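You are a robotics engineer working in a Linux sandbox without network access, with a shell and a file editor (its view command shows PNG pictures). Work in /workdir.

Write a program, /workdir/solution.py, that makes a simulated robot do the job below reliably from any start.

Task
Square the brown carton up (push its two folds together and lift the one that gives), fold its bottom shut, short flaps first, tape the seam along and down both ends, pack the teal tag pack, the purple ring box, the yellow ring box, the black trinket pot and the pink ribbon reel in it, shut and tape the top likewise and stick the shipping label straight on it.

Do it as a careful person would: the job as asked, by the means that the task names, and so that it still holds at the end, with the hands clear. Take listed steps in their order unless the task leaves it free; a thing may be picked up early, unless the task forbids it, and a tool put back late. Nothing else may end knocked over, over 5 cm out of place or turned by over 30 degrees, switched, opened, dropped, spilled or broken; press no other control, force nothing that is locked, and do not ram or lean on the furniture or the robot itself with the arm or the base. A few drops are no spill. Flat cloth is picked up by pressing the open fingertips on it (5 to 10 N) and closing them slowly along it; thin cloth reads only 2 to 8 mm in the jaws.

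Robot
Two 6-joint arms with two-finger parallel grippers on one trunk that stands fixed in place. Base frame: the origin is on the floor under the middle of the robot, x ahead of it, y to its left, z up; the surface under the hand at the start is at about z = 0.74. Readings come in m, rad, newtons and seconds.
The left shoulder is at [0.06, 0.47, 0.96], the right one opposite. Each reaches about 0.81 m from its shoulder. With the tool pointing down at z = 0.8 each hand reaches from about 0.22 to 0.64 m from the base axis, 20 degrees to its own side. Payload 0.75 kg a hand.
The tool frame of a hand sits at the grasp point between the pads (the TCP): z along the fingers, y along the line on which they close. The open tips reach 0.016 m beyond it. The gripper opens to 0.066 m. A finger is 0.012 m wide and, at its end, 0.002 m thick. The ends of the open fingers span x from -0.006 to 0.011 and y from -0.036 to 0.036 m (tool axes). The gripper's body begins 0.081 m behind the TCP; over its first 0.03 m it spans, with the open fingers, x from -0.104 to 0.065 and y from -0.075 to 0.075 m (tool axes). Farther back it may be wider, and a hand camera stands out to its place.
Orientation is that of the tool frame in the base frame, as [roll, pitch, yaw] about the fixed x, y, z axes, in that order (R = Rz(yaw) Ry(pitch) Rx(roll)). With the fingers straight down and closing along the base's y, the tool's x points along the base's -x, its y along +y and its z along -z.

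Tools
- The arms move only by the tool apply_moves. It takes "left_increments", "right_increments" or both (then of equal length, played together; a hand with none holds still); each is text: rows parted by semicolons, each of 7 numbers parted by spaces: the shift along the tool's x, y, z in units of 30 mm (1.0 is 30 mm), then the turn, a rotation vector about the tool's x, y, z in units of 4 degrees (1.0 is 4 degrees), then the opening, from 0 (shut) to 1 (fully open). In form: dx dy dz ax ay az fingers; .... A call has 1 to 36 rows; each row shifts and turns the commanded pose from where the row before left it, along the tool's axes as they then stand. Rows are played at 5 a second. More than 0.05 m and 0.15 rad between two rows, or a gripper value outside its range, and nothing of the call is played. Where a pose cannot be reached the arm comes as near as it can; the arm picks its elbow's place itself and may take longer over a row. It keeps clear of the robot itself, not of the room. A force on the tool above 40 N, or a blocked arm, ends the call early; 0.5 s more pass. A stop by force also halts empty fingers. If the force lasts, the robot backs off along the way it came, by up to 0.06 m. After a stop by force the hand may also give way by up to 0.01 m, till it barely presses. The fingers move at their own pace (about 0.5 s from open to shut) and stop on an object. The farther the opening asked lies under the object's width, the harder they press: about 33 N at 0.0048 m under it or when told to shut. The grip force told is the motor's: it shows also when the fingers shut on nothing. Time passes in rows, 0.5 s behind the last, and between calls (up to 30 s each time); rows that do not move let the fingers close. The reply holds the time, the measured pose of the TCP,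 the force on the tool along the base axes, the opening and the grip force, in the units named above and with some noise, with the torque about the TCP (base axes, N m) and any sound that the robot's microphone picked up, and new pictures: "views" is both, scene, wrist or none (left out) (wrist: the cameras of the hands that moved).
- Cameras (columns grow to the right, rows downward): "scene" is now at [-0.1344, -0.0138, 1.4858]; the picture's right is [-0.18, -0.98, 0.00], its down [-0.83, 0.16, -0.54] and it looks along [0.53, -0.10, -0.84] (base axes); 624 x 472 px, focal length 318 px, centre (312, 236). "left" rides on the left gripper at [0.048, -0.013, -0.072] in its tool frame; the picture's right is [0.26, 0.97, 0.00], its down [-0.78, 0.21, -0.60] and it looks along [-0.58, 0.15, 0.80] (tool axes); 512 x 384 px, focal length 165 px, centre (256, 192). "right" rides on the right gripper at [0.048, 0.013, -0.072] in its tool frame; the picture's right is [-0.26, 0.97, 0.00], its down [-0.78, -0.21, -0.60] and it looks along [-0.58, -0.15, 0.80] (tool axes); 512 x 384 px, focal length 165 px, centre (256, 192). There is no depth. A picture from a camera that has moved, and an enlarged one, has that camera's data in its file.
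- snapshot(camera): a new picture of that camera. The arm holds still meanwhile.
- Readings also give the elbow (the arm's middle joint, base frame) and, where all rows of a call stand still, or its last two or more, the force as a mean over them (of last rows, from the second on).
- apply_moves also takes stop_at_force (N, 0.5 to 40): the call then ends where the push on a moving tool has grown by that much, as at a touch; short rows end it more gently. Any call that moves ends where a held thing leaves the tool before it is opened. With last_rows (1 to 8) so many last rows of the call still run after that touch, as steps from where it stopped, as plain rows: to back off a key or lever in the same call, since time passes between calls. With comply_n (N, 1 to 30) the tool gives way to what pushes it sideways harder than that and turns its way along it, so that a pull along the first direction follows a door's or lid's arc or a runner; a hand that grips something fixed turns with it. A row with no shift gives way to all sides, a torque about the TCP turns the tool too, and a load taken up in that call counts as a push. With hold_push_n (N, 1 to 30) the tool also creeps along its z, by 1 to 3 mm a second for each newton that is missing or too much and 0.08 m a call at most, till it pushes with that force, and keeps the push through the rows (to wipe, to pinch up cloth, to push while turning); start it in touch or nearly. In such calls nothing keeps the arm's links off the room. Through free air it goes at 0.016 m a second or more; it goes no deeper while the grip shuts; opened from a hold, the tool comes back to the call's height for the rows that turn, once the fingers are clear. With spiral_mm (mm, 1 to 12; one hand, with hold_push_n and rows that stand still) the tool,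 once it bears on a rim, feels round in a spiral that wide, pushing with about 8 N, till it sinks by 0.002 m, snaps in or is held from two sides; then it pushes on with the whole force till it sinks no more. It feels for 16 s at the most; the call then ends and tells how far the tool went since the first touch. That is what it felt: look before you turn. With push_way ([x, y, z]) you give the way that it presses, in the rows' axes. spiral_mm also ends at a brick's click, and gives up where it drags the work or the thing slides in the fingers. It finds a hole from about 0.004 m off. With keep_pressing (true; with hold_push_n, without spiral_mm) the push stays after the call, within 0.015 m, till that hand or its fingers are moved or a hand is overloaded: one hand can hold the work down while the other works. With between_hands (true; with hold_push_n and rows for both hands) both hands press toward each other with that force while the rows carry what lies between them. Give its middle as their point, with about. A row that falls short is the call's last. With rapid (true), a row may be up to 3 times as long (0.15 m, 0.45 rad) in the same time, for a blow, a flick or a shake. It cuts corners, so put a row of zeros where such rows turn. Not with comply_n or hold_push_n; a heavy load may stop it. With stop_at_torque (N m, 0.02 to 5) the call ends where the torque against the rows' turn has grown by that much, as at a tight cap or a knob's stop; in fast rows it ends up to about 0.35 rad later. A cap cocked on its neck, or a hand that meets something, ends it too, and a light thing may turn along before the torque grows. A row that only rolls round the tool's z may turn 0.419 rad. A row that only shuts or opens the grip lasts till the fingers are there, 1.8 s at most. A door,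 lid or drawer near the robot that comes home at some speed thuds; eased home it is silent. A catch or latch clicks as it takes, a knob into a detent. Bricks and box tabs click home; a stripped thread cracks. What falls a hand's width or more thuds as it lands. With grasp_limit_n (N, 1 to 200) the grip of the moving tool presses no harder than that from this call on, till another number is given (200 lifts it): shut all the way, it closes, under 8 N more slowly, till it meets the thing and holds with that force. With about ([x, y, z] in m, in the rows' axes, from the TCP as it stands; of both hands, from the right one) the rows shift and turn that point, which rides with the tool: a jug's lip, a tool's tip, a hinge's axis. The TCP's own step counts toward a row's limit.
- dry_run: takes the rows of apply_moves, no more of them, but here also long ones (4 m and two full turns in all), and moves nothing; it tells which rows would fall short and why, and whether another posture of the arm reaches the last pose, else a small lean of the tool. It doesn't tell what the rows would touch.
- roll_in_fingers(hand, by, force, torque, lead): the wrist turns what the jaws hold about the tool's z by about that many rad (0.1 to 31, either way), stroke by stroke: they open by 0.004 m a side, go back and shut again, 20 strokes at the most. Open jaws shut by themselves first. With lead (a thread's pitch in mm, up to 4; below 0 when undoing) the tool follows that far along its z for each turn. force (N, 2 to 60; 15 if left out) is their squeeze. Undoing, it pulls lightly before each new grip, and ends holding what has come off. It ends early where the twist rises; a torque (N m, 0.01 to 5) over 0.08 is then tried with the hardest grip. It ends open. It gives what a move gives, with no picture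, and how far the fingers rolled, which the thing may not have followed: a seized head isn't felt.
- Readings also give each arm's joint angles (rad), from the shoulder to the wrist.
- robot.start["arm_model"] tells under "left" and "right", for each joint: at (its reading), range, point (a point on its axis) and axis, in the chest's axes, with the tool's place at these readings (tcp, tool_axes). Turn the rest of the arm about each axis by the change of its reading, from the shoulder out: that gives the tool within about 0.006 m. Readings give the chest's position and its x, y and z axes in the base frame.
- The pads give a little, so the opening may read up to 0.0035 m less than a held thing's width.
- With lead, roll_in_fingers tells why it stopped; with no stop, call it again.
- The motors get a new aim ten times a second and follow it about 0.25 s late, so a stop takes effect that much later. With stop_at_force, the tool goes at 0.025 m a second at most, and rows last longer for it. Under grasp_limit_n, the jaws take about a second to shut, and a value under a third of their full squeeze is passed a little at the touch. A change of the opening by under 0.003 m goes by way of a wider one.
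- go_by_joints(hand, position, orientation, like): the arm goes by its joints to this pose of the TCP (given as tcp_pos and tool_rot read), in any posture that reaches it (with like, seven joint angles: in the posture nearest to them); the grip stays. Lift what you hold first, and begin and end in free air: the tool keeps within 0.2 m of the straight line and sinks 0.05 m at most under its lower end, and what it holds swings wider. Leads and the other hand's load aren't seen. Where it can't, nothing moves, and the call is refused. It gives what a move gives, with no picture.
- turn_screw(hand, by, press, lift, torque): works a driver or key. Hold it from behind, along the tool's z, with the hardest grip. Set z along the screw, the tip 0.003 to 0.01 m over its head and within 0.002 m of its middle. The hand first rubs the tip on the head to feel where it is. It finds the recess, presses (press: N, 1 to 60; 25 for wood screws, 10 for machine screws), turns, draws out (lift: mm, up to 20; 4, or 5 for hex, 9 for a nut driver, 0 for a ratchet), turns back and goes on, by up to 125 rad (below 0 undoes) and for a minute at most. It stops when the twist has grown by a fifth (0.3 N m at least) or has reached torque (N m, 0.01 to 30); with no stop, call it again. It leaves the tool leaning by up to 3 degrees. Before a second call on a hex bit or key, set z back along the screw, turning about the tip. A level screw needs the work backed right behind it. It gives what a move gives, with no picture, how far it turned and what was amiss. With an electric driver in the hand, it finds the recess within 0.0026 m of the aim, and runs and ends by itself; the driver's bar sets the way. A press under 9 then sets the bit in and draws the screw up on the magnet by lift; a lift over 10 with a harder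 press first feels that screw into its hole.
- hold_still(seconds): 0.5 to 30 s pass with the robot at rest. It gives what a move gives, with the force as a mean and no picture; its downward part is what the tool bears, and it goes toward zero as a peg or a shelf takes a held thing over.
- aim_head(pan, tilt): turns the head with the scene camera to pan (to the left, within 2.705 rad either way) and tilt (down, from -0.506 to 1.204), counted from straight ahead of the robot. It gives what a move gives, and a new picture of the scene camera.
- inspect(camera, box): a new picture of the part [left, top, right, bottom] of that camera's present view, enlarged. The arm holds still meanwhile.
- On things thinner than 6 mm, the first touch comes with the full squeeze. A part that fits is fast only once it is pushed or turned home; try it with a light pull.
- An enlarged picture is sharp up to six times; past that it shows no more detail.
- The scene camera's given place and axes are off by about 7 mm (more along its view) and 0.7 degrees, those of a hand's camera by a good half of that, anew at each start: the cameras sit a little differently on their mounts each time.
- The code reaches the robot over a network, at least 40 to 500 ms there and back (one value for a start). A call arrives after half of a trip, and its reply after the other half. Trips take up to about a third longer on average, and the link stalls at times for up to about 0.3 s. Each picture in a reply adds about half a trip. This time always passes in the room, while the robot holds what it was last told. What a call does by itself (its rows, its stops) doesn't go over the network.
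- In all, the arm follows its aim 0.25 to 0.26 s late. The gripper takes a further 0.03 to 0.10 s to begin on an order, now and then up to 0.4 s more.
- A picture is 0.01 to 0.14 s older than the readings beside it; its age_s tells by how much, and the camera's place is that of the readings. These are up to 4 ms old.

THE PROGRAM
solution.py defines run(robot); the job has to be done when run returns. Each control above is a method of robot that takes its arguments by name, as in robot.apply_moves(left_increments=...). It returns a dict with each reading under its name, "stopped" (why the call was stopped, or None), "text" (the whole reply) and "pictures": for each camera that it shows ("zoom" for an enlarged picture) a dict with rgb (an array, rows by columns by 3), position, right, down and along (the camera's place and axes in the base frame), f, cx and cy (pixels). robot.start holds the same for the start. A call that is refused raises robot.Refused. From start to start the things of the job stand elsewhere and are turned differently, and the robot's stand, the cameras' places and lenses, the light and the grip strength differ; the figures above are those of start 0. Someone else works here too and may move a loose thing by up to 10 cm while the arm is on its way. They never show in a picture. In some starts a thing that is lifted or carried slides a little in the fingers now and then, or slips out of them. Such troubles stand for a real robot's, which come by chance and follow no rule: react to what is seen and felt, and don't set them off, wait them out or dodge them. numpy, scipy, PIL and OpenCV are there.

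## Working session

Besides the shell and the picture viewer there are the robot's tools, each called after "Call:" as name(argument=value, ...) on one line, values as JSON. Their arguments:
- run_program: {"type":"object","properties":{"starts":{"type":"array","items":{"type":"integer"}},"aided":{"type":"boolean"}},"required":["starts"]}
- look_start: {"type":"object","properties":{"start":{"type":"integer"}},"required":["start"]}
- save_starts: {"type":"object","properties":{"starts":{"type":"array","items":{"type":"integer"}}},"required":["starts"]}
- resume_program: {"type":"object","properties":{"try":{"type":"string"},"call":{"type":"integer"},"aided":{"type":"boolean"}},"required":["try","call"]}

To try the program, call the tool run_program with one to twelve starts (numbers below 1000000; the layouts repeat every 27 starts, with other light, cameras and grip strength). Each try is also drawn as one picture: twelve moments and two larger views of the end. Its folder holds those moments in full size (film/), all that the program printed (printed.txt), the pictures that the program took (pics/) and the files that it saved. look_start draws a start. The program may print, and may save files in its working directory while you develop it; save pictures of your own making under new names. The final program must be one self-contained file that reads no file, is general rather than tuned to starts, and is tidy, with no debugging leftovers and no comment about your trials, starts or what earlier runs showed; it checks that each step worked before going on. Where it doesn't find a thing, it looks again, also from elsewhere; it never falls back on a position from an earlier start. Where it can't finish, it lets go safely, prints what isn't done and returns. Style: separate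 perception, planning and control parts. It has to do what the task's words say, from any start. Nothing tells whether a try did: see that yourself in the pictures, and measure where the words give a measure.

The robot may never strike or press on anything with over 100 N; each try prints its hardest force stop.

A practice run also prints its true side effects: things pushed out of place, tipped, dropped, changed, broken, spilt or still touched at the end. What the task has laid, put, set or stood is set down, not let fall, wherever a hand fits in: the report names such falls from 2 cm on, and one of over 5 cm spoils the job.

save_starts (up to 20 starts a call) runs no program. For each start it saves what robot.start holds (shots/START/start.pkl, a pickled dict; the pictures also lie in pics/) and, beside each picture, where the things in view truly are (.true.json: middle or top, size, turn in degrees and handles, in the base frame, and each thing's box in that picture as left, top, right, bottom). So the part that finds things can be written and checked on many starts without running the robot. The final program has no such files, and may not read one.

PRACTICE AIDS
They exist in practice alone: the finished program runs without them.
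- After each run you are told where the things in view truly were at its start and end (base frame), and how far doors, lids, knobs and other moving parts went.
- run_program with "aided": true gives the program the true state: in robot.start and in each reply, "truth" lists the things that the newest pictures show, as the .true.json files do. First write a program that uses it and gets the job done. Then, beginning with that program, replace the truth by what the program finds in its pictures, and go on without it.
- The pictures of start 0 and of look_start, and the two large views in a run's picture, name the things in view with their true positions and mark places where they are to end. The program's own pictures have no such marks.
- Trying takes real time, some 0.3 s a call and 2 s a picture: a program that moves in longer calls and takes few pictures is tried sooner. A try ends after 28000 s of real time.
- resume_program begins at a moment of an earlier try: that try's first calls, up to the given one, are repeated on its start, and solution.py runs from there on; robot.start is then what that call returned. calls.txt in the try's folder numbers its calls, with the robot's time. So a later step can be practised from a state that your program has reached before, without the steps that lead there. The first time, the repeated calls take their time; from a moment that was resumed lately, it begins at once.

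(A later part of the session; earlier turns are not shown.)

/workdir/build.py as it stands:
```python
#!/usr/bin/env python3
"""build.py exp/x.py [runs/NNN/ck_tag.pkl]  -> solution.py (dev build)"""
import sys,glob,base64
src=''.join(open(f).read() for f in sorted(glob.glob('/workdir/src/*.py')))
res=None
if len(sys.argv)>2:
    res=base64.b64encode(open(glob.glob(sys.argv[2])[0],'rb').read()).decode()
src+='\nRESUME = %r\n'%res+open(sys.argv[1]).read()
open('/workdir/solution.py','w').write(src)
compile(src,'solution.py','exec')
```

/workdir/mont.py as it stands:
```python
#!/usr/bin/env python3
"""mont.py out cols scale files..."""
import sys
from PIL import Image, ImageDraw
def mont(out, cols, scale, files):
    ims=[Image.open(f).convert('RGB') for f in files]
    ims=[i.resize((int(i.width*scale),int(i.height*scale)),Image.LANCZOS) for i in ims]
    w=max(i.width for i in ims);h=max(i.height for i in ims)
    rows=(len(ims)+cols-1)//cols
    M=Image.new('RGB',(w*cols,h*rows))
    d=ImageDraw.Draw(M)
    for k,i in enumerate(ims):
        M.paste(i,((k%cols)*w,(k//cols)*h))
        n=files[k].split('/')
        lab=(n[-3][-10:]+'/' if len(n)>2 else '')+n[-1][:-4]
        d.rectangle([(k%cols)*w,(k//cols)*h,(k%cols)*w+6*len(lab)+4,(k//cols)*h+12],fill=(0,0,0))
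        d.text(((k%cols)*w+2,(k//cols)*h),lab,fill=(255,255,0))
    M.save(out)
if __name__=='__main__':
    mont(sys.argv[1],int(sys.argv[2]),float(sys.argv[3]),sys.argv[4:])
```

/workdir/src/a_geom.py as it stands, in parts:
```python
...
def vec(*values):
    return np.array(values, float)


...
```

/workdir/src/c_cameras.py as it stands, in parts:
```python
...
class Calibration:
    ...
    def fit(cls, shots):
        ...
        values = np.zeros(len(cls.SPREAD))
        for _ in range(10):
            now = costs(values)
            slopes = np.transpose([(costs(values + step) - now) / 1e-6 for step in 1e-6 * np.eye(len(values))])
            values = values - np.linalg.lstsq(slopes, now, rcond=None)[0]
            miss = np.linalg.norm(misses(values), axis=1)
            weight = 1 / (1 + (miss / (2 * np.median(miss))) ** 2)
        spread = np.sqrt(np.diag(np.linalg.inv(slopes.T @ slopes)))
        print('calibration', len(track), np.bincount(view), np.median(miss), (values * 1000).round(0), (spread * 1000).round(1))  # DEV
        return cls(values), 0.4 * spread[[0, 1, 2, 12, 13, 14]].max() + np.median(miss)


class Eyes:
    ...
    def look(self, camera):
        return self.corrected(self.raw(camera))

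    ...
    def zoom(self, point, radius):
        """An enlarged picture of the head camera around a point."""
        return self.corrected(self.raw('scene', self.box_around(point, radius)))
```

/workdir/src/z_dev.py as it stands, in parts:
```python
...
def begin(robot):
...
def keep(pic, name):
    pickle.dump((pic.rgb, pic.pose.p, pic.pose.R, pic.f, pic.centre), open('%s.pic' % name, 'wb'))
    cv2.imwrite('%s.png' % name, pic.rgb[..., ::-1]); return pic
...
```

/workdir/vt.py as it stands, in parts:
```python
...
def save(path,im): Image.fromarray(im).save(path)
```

Call:
resume_program(try="064_start7", call=608, aided=true)

```text
start 7: the program ran to its end; ended at 857 s after 64 calls; force stops 0; side effects: ship label is still touched; picture: runs/065_start7/film.png
truly, at the start (base frame, m): brown carton middle [0.419, -0.052, 0.742], turned -85.0 degrees; teal tag pack middle [0.54, 0.212, 0.76], turned -90.0 degrees; brown carton inside top [0.379, -0.055, 0.818], turned -85.0 degrees; purple ring box middle [0.369, 0.262, 0.768], turned -90.0 degrees; yellow ring box middle [0.369, 0.162, 0.768], turned -90.0 degrees; black trinket pot middle [0.456, 0.262, 0.771], turned -90.0 degrees; pink ribbon reel middle [0.456, 0.162, 0.761], turned -90.0 degrees; shipping label middle [0.66, 0.194, 0.815], turned -89.0 degrees; brown carton left bottom flap middle [0.336, -0.023, 0.748], turned to 0.0 degrees (shut 90.0, open 0.0); brown carton front bottom flap middle [0.335, -0.058, 0.742], turned to 0.0 degrees (shut 90.0, open 0.0); black work board middle [0.454, 0.212, 0.744], turned -90.0 degrees; brown carton left wall middle [0.416, -0.017, 0.748], turned to 2.0 degrees (shut 90.0, open 0.0); brown carton back bottom flap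 middle [0.347, -0.208, 0.751], turned to 0.0 degrees (shut 90.0, open 0.0); brown carton back wall middle [0.431, -0.201, 0.751], turned to 178.0 degrees (shut 90.0, open 0.0); brown carton left top flap middle [0.496, -0.01, 0.748], turned to 0.0 degrees (shut 90.0, open 0.0); brown carton front top flap middle [0.502, -0.045, 0.742], turned to 0.0 degrees (shut 90.0, open 0.0)
truly, at the end (base frame, m): brown carton middle [0.366, -0.15, 0.787], turned -1.0 degrees; teal tag pack middle [0.37, -0.191, 0.756], turned -90.0 degrees; brown carton inside top [0.365, -0.227, 0.748], turned -1.0 degrees; purple ring box middle [0.31, -0.185, 0.767], turned -179.0 degrees; yellow ring box middle [0.317, -0.265, 0.768], turned 180.0 degrees; black trinket pot middle [0.425, -0.181, 0.77], turned 179.0 degrees; pink ribbon reel middle [0.414, -0.261, 0.761], turned -179.0 degrees; shipping label middle [0.532, 0.195, 0.867], turned -88.0 degrees; black work board middle [0.454, 0.212, 0.744], turned -90.0 degrees; label feeder middle [0.686, 0.194, 0.777], turned -89.0 degrees; brown carton back top flap middle [0.369, -0.335, 0.857], turned to -54.0 degrees (shut 90.0, open 0.0); yellow t-shirt middle [0.636, 0.399, 0.773]; brown carton left top flap middle [0.24, -0.225, 0.864], turned to -25.8 degrees (shut 90.0, open 0.0); brown carton front top flap middle [0.367, -0.118, 0.853], turned to -57.8 degrees (shut 90.0, open 0.0); brown carton back wall middle [0.37, -0.304, 0.788], turned to 92.5 degrees (shut 90.0, open 0.0); brown carton left wall middle [0.256, -0.226, 0.788], turned to 87.5 degrees (shut 90.0, open 0.0)
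truly, parts that move: brown carton left bottom flap turns from 90 (shut) to 0 (open) degrees: 0 at the start, 0 to 89.7 on the way, 89.7 at the end; brown carton front bottom flap turns from 90 (shut) to 0 (open) degrees: 0 at the start, 0 to 90.2 on the way, 90 at the end; brown carton left wall turns from 90 (shut) to 0 (open) degrees: 2 at the start, 2 to 87.5 on the way, 87.5 at the end; brown carton back bottom flap turns from 90 (shut) to 0 (open) degrees: 0 at the start, 0 to 89.8 on the way, 89.6 at the end; brown carton back wall turns from 90 (shut) to 0 (open) degrees: 178 at the start, 92.5 to 178 on the way, 92.5 at the end; brown carton left top flap turns from 90 (shut) to 0 (open) degrees: 0 at the start, -53.4 to 0.1 on the way, -25.8 at the end; brown carton front top flap turns from 90 (shut) to 0 (open) degrees: 0 at the start, -104.4 to 0.7 on the way, -57.8 at the end; brown carton back top flap turns from 90 (shut) to 0 (open) degrees: 1.1 at the start, -98.8 to 1.1 on the way, -54 at the end
upbox [[0.368, -0.227, 0.74], [0.368, -0.227, 0.74], [0.368, -0.228, 0.74]] -1
0.0481
upbox [[0.368, -0.227, 0.74], [0.368, -0.227, 0.74], [0.368, -0.228, 0.74]] -1
0.048
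[set] #638 r [ 0.317 -0.263  0.793] e[-1.  1. -0.] F[1. 0. 0.] w47.9 bw=92 lbf=90 bbf=90 lw=88 fbf=90 btf=-54 ltf=-26 rbf=90 ([0.365, -0.227, 0.748], -1.0) 
CHECKPOINT packed call 645 t 832.6
{'name': 'shipping label', 'centre': [0.66, 0.194, 0.815], 'size': [0.076, 0.114, 0.0], 'yaw': -89.0, 'tilt': 0, 'foot_top_z': [0.814, 0.816]}
[(array([-42.,  41., 103., 116.,  44., -55.]), np.float64(0.42)), (array([-38.,  46.,  93., 114.,  39., -49.]), np.float64(0.34))] [[-0.02  0.41  0.91]
 [ 1.    0.01  0.02]
 [ 0.    0.91 -0.41]]
[at] #654 l [0.599 0.191 0.819] e[-1. -0. -1.] F[-3.  3.  2.] w24.0 btf=-54 ltf=-26 bw=92 ([0.365, -0.227, 0.748], -1.0) 
CHECKPOINT atlabel call 656 t 844.7
[grip] #658 l [0.603 0.189 0.83 ] e[ 3. -2. 10.] F[-12.   5.  12.] w0.1 btf=-54 ltf=-26 bw=92 ([0.365, -0.227, 0.748], -1.0) 
[pull] #661 l [0.587 0.194 0.83 ] e[7. 3. 7.] F[ 4. -2.  1.] w0.1 btf=-54 ltf=-26 bw=92 ([0.365, -0.227, 0.748], -1.0) 
{'name': 'shipping label', 'centre': [0.646, 0.199, 0.825], 'size': [0.076, 0.114, 0.0], 'yaw': -88.0, 'tilt': 18, 'foot_top_z': [0.815, 0.836]}
[pull] #664 l [0.542 0.192 0.823] e[ 1.  1. -3.] F[ 4. -2. -3.] w0.0 btf=-54 ltf=-26 bw=92 ftf=-58 ([0.365, -0.227, 0.748], -1.0) 
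{'name': 'shipping label', 'centre': [0.601, 0.195, 0.814], 'size': [0.076, 0.114, 0.0], 'yaw': -88.0, 'tilt': 10, 'foot_top_z': [0.806, 0.823]}
[pull] #667 l [0.482 0.191 0.841] e[ 1.  1. -1.] F[ 3. -2. -3.] w0.0 btf=-54 ftf=-58 ltf=-26 bw=92 lw=88 ([0.365, -0.227, 0.748], -1.0) 
{'name': 'shipping label', 'centre': [0.532, 0.194, 0.805], 'size': [0.076, 0.114, 0.0], 'yaw': -88.0, 'tilt': 40, 'foot_top_z': [0.771, 0.838]}
[pull] #670 l [0.481 0.192 0.901] e[ 0.  2. -1.] F[ 0.  0. -3.] w0.0 btf=-54 ltf=-26 ftf=-58 bw=92 lw=88 ([0.365, -0.227, 0.748], -1.0) 
{'name': 'shipping label', 'centre': [0.533, 0.195, 0.868], 'size': [0.076, 0.114, 0.0], 'yaw': -88.0, 'tilt': 36, 'foot_top_z': [0.836, 0.899]}
```

```bash
cd /workdir && ls runs/065_start7/pics | grep png | tr '\n' ' '; P=runs/065_start7/pics; python3 mont.py tmp/m.png 3 0.8 $(ls $P/*.png | tail -12 | sed -n '1p;2p;3p;4p;5p;6p;8p;10p;11p;12p') runs/065_start7/packed.png
```

```text
680_zoom.png 681_scene.png 698_scene.png 717_zoom.png 718_scene.png 719_zoom.png 722_left.png 727_left.png 728_zoom.png 731_left.png 734_left.png 737_left.png 740_left.png 743_left.png 744_zoom.png 
```

View /workdir/tmp/m.png

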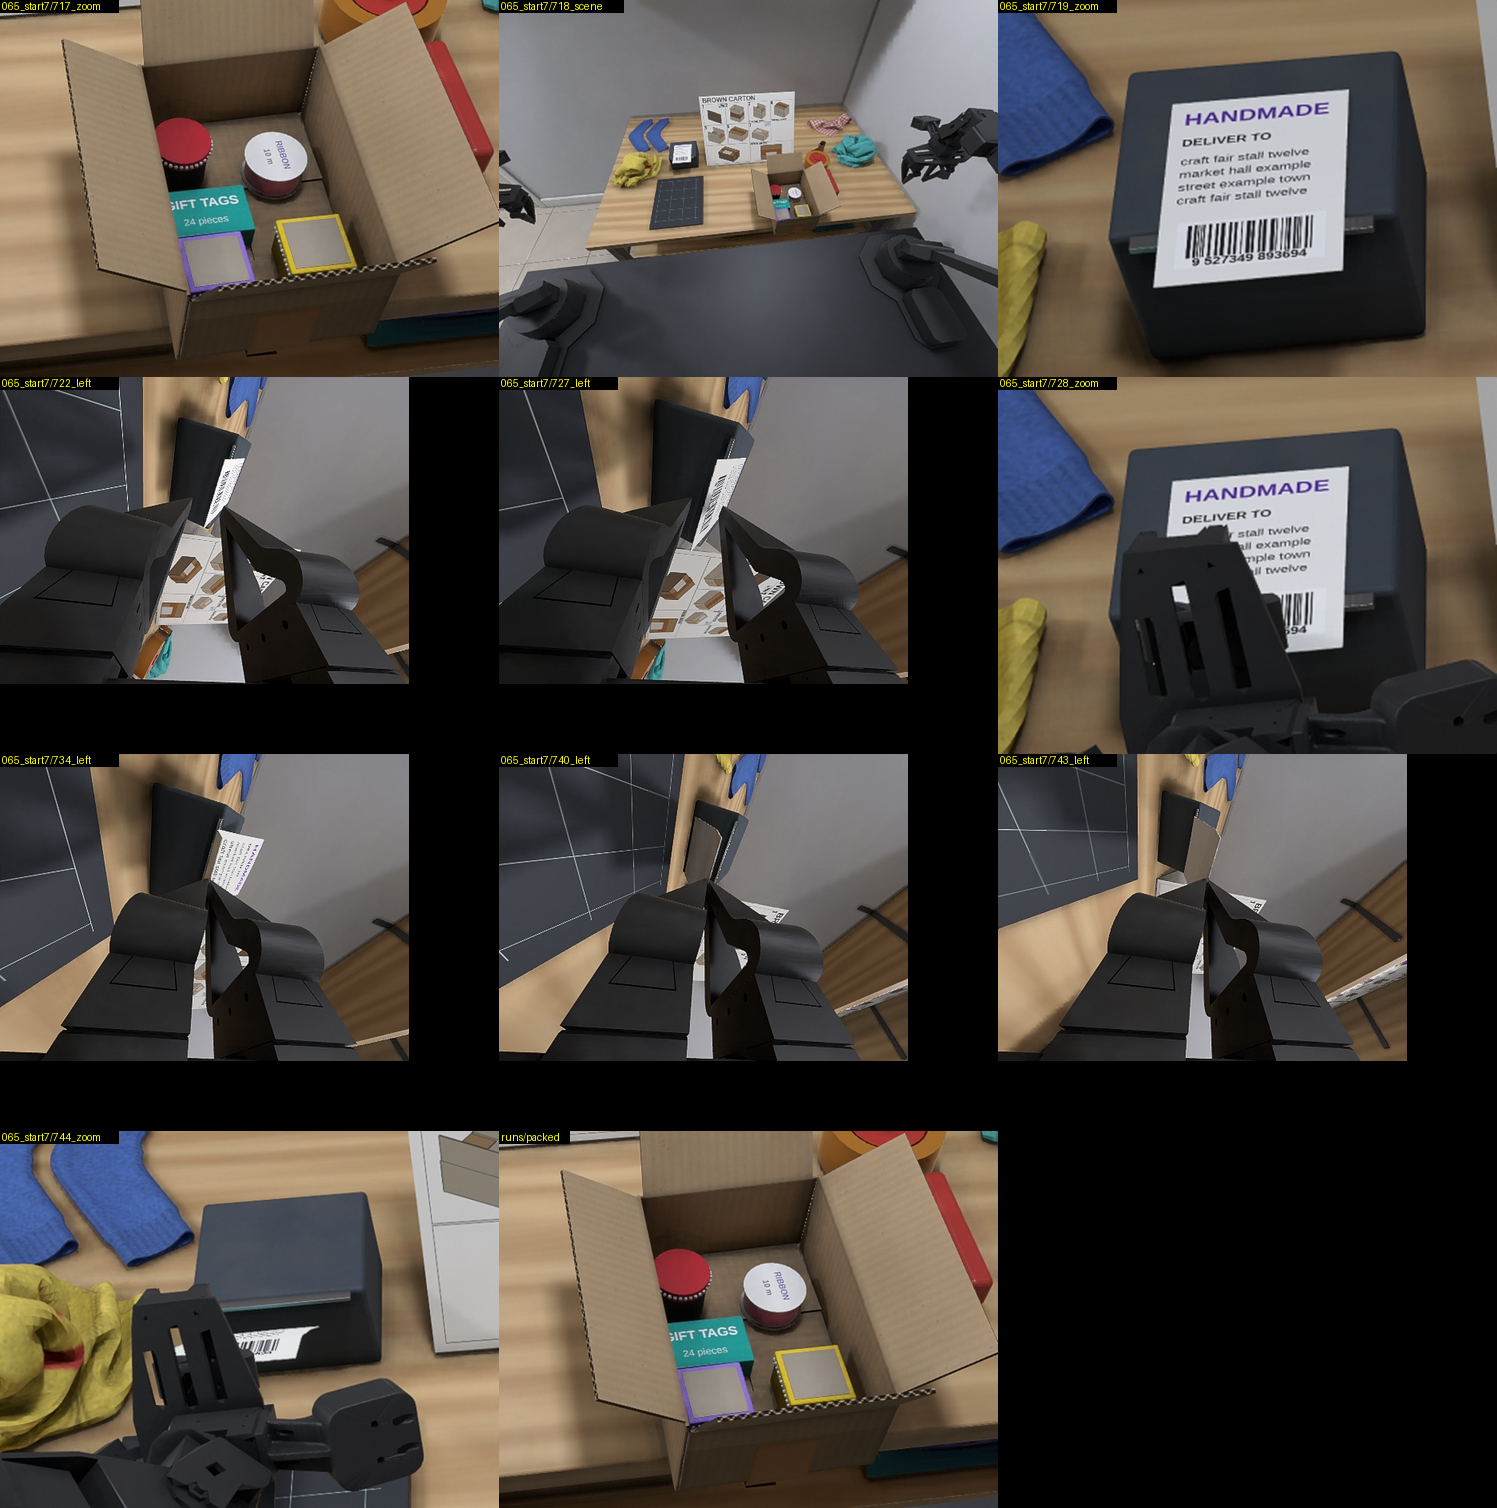

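```bash
cd /workdir
python3 - <<'EOF'
from PIL import Image
import glob
ims=[Image.open(glob.glob('shots/%d/pics/*scene.png'%k)[0]).crop((130,60,560,300)) for k in range(14)]
W,H=ims[0].size; M=Image.new('RGB',(W*4,H*4))
for k,im in enumerate(ims): M.paste(im,(k%4*W,k//4*H))
M.save('tmp/m.png')
EOF
```

```text
(no output)
```

View /workdir/tmp/m.png

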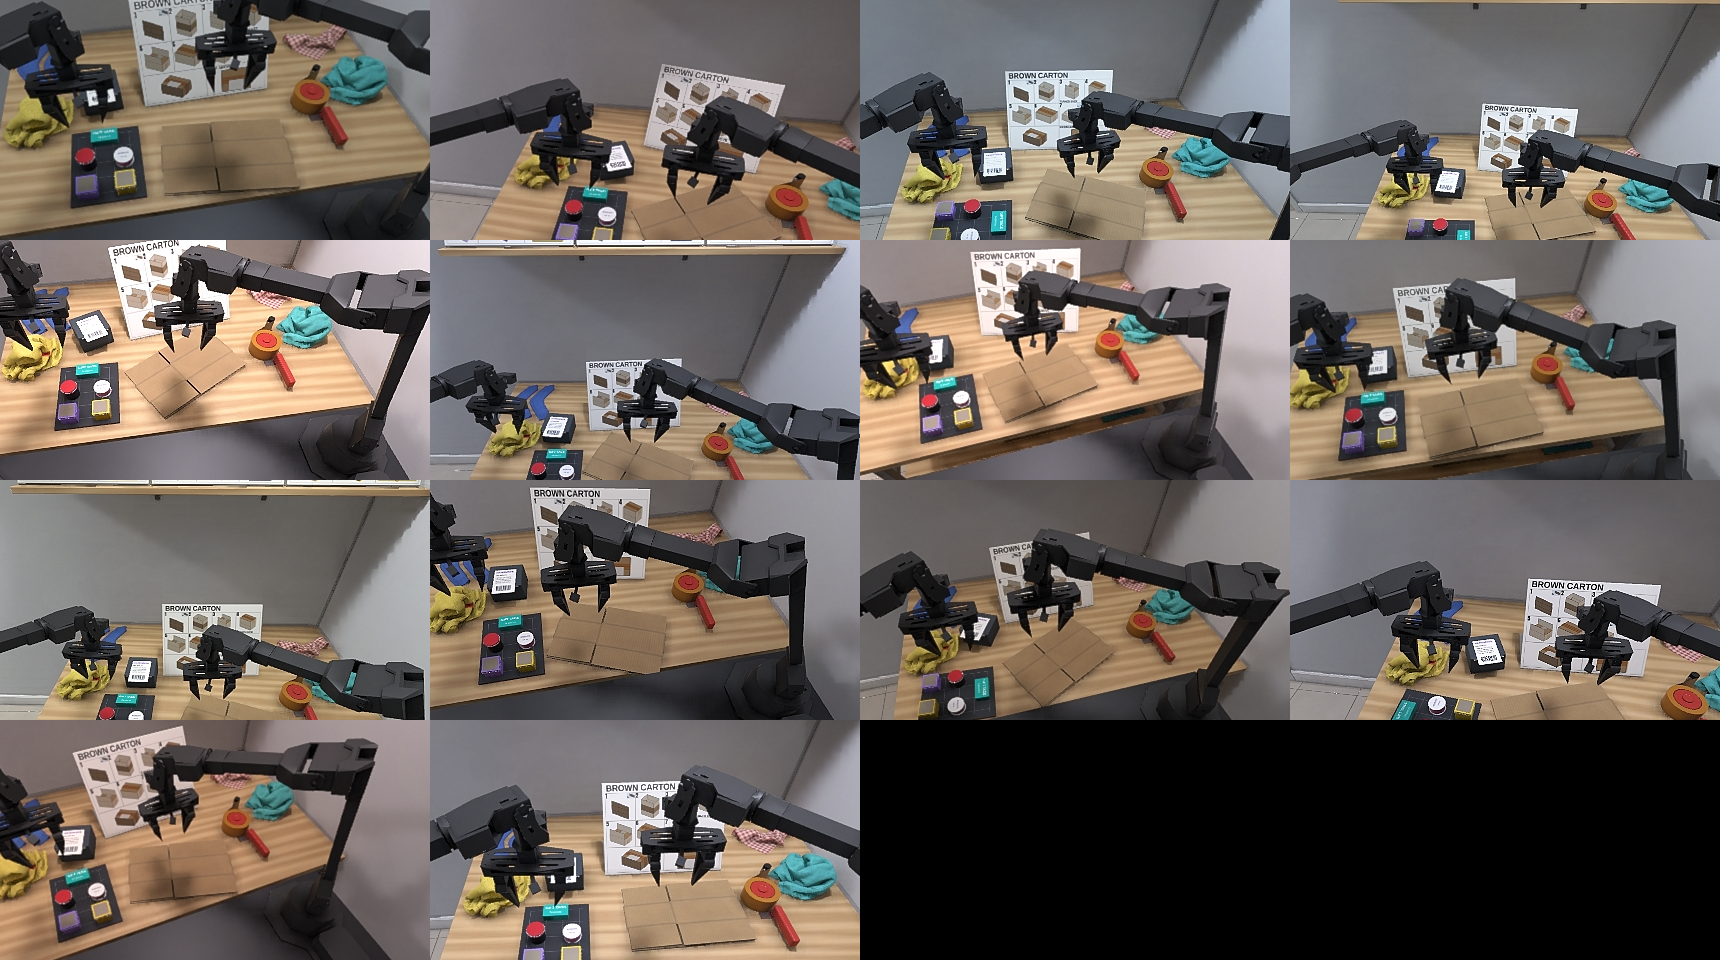

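```bash
cd /workdir && cat > exp/e47.py <<'EOF'
def run(robot):
    d,eyes,st=begin(robot)
    for n,p,r in (('carton',(.45,-.18,.74),.27),('goods',(.42,.17,.76),.2),('gun',(.55,-.5,.76),.2),('label',(.62,.16,.81),.14)):
        keep(eyes.zoom(vec(*p),r),n)
    keep(eyes.look('scene'),'scene')
    pickle.dump(dict(LAST),open('truth.pkl','wb'))
EOF
sed -i "s/print('calibration', len(track), np.bincount(view), np.median(miss), (values \* 1000).round(0), (spread \* 1000).round(1))  # DEV/print('calibration', len(track), np.bincount(view), round(np.median(miss), 4), (0.4 * spread[[0, 1, 2, 12, 13, 14]].max() * 1000).round(1))  # DEV/" src/c_cameras.py; ./build.py exp/e47.py
```

```text
(no output)
```

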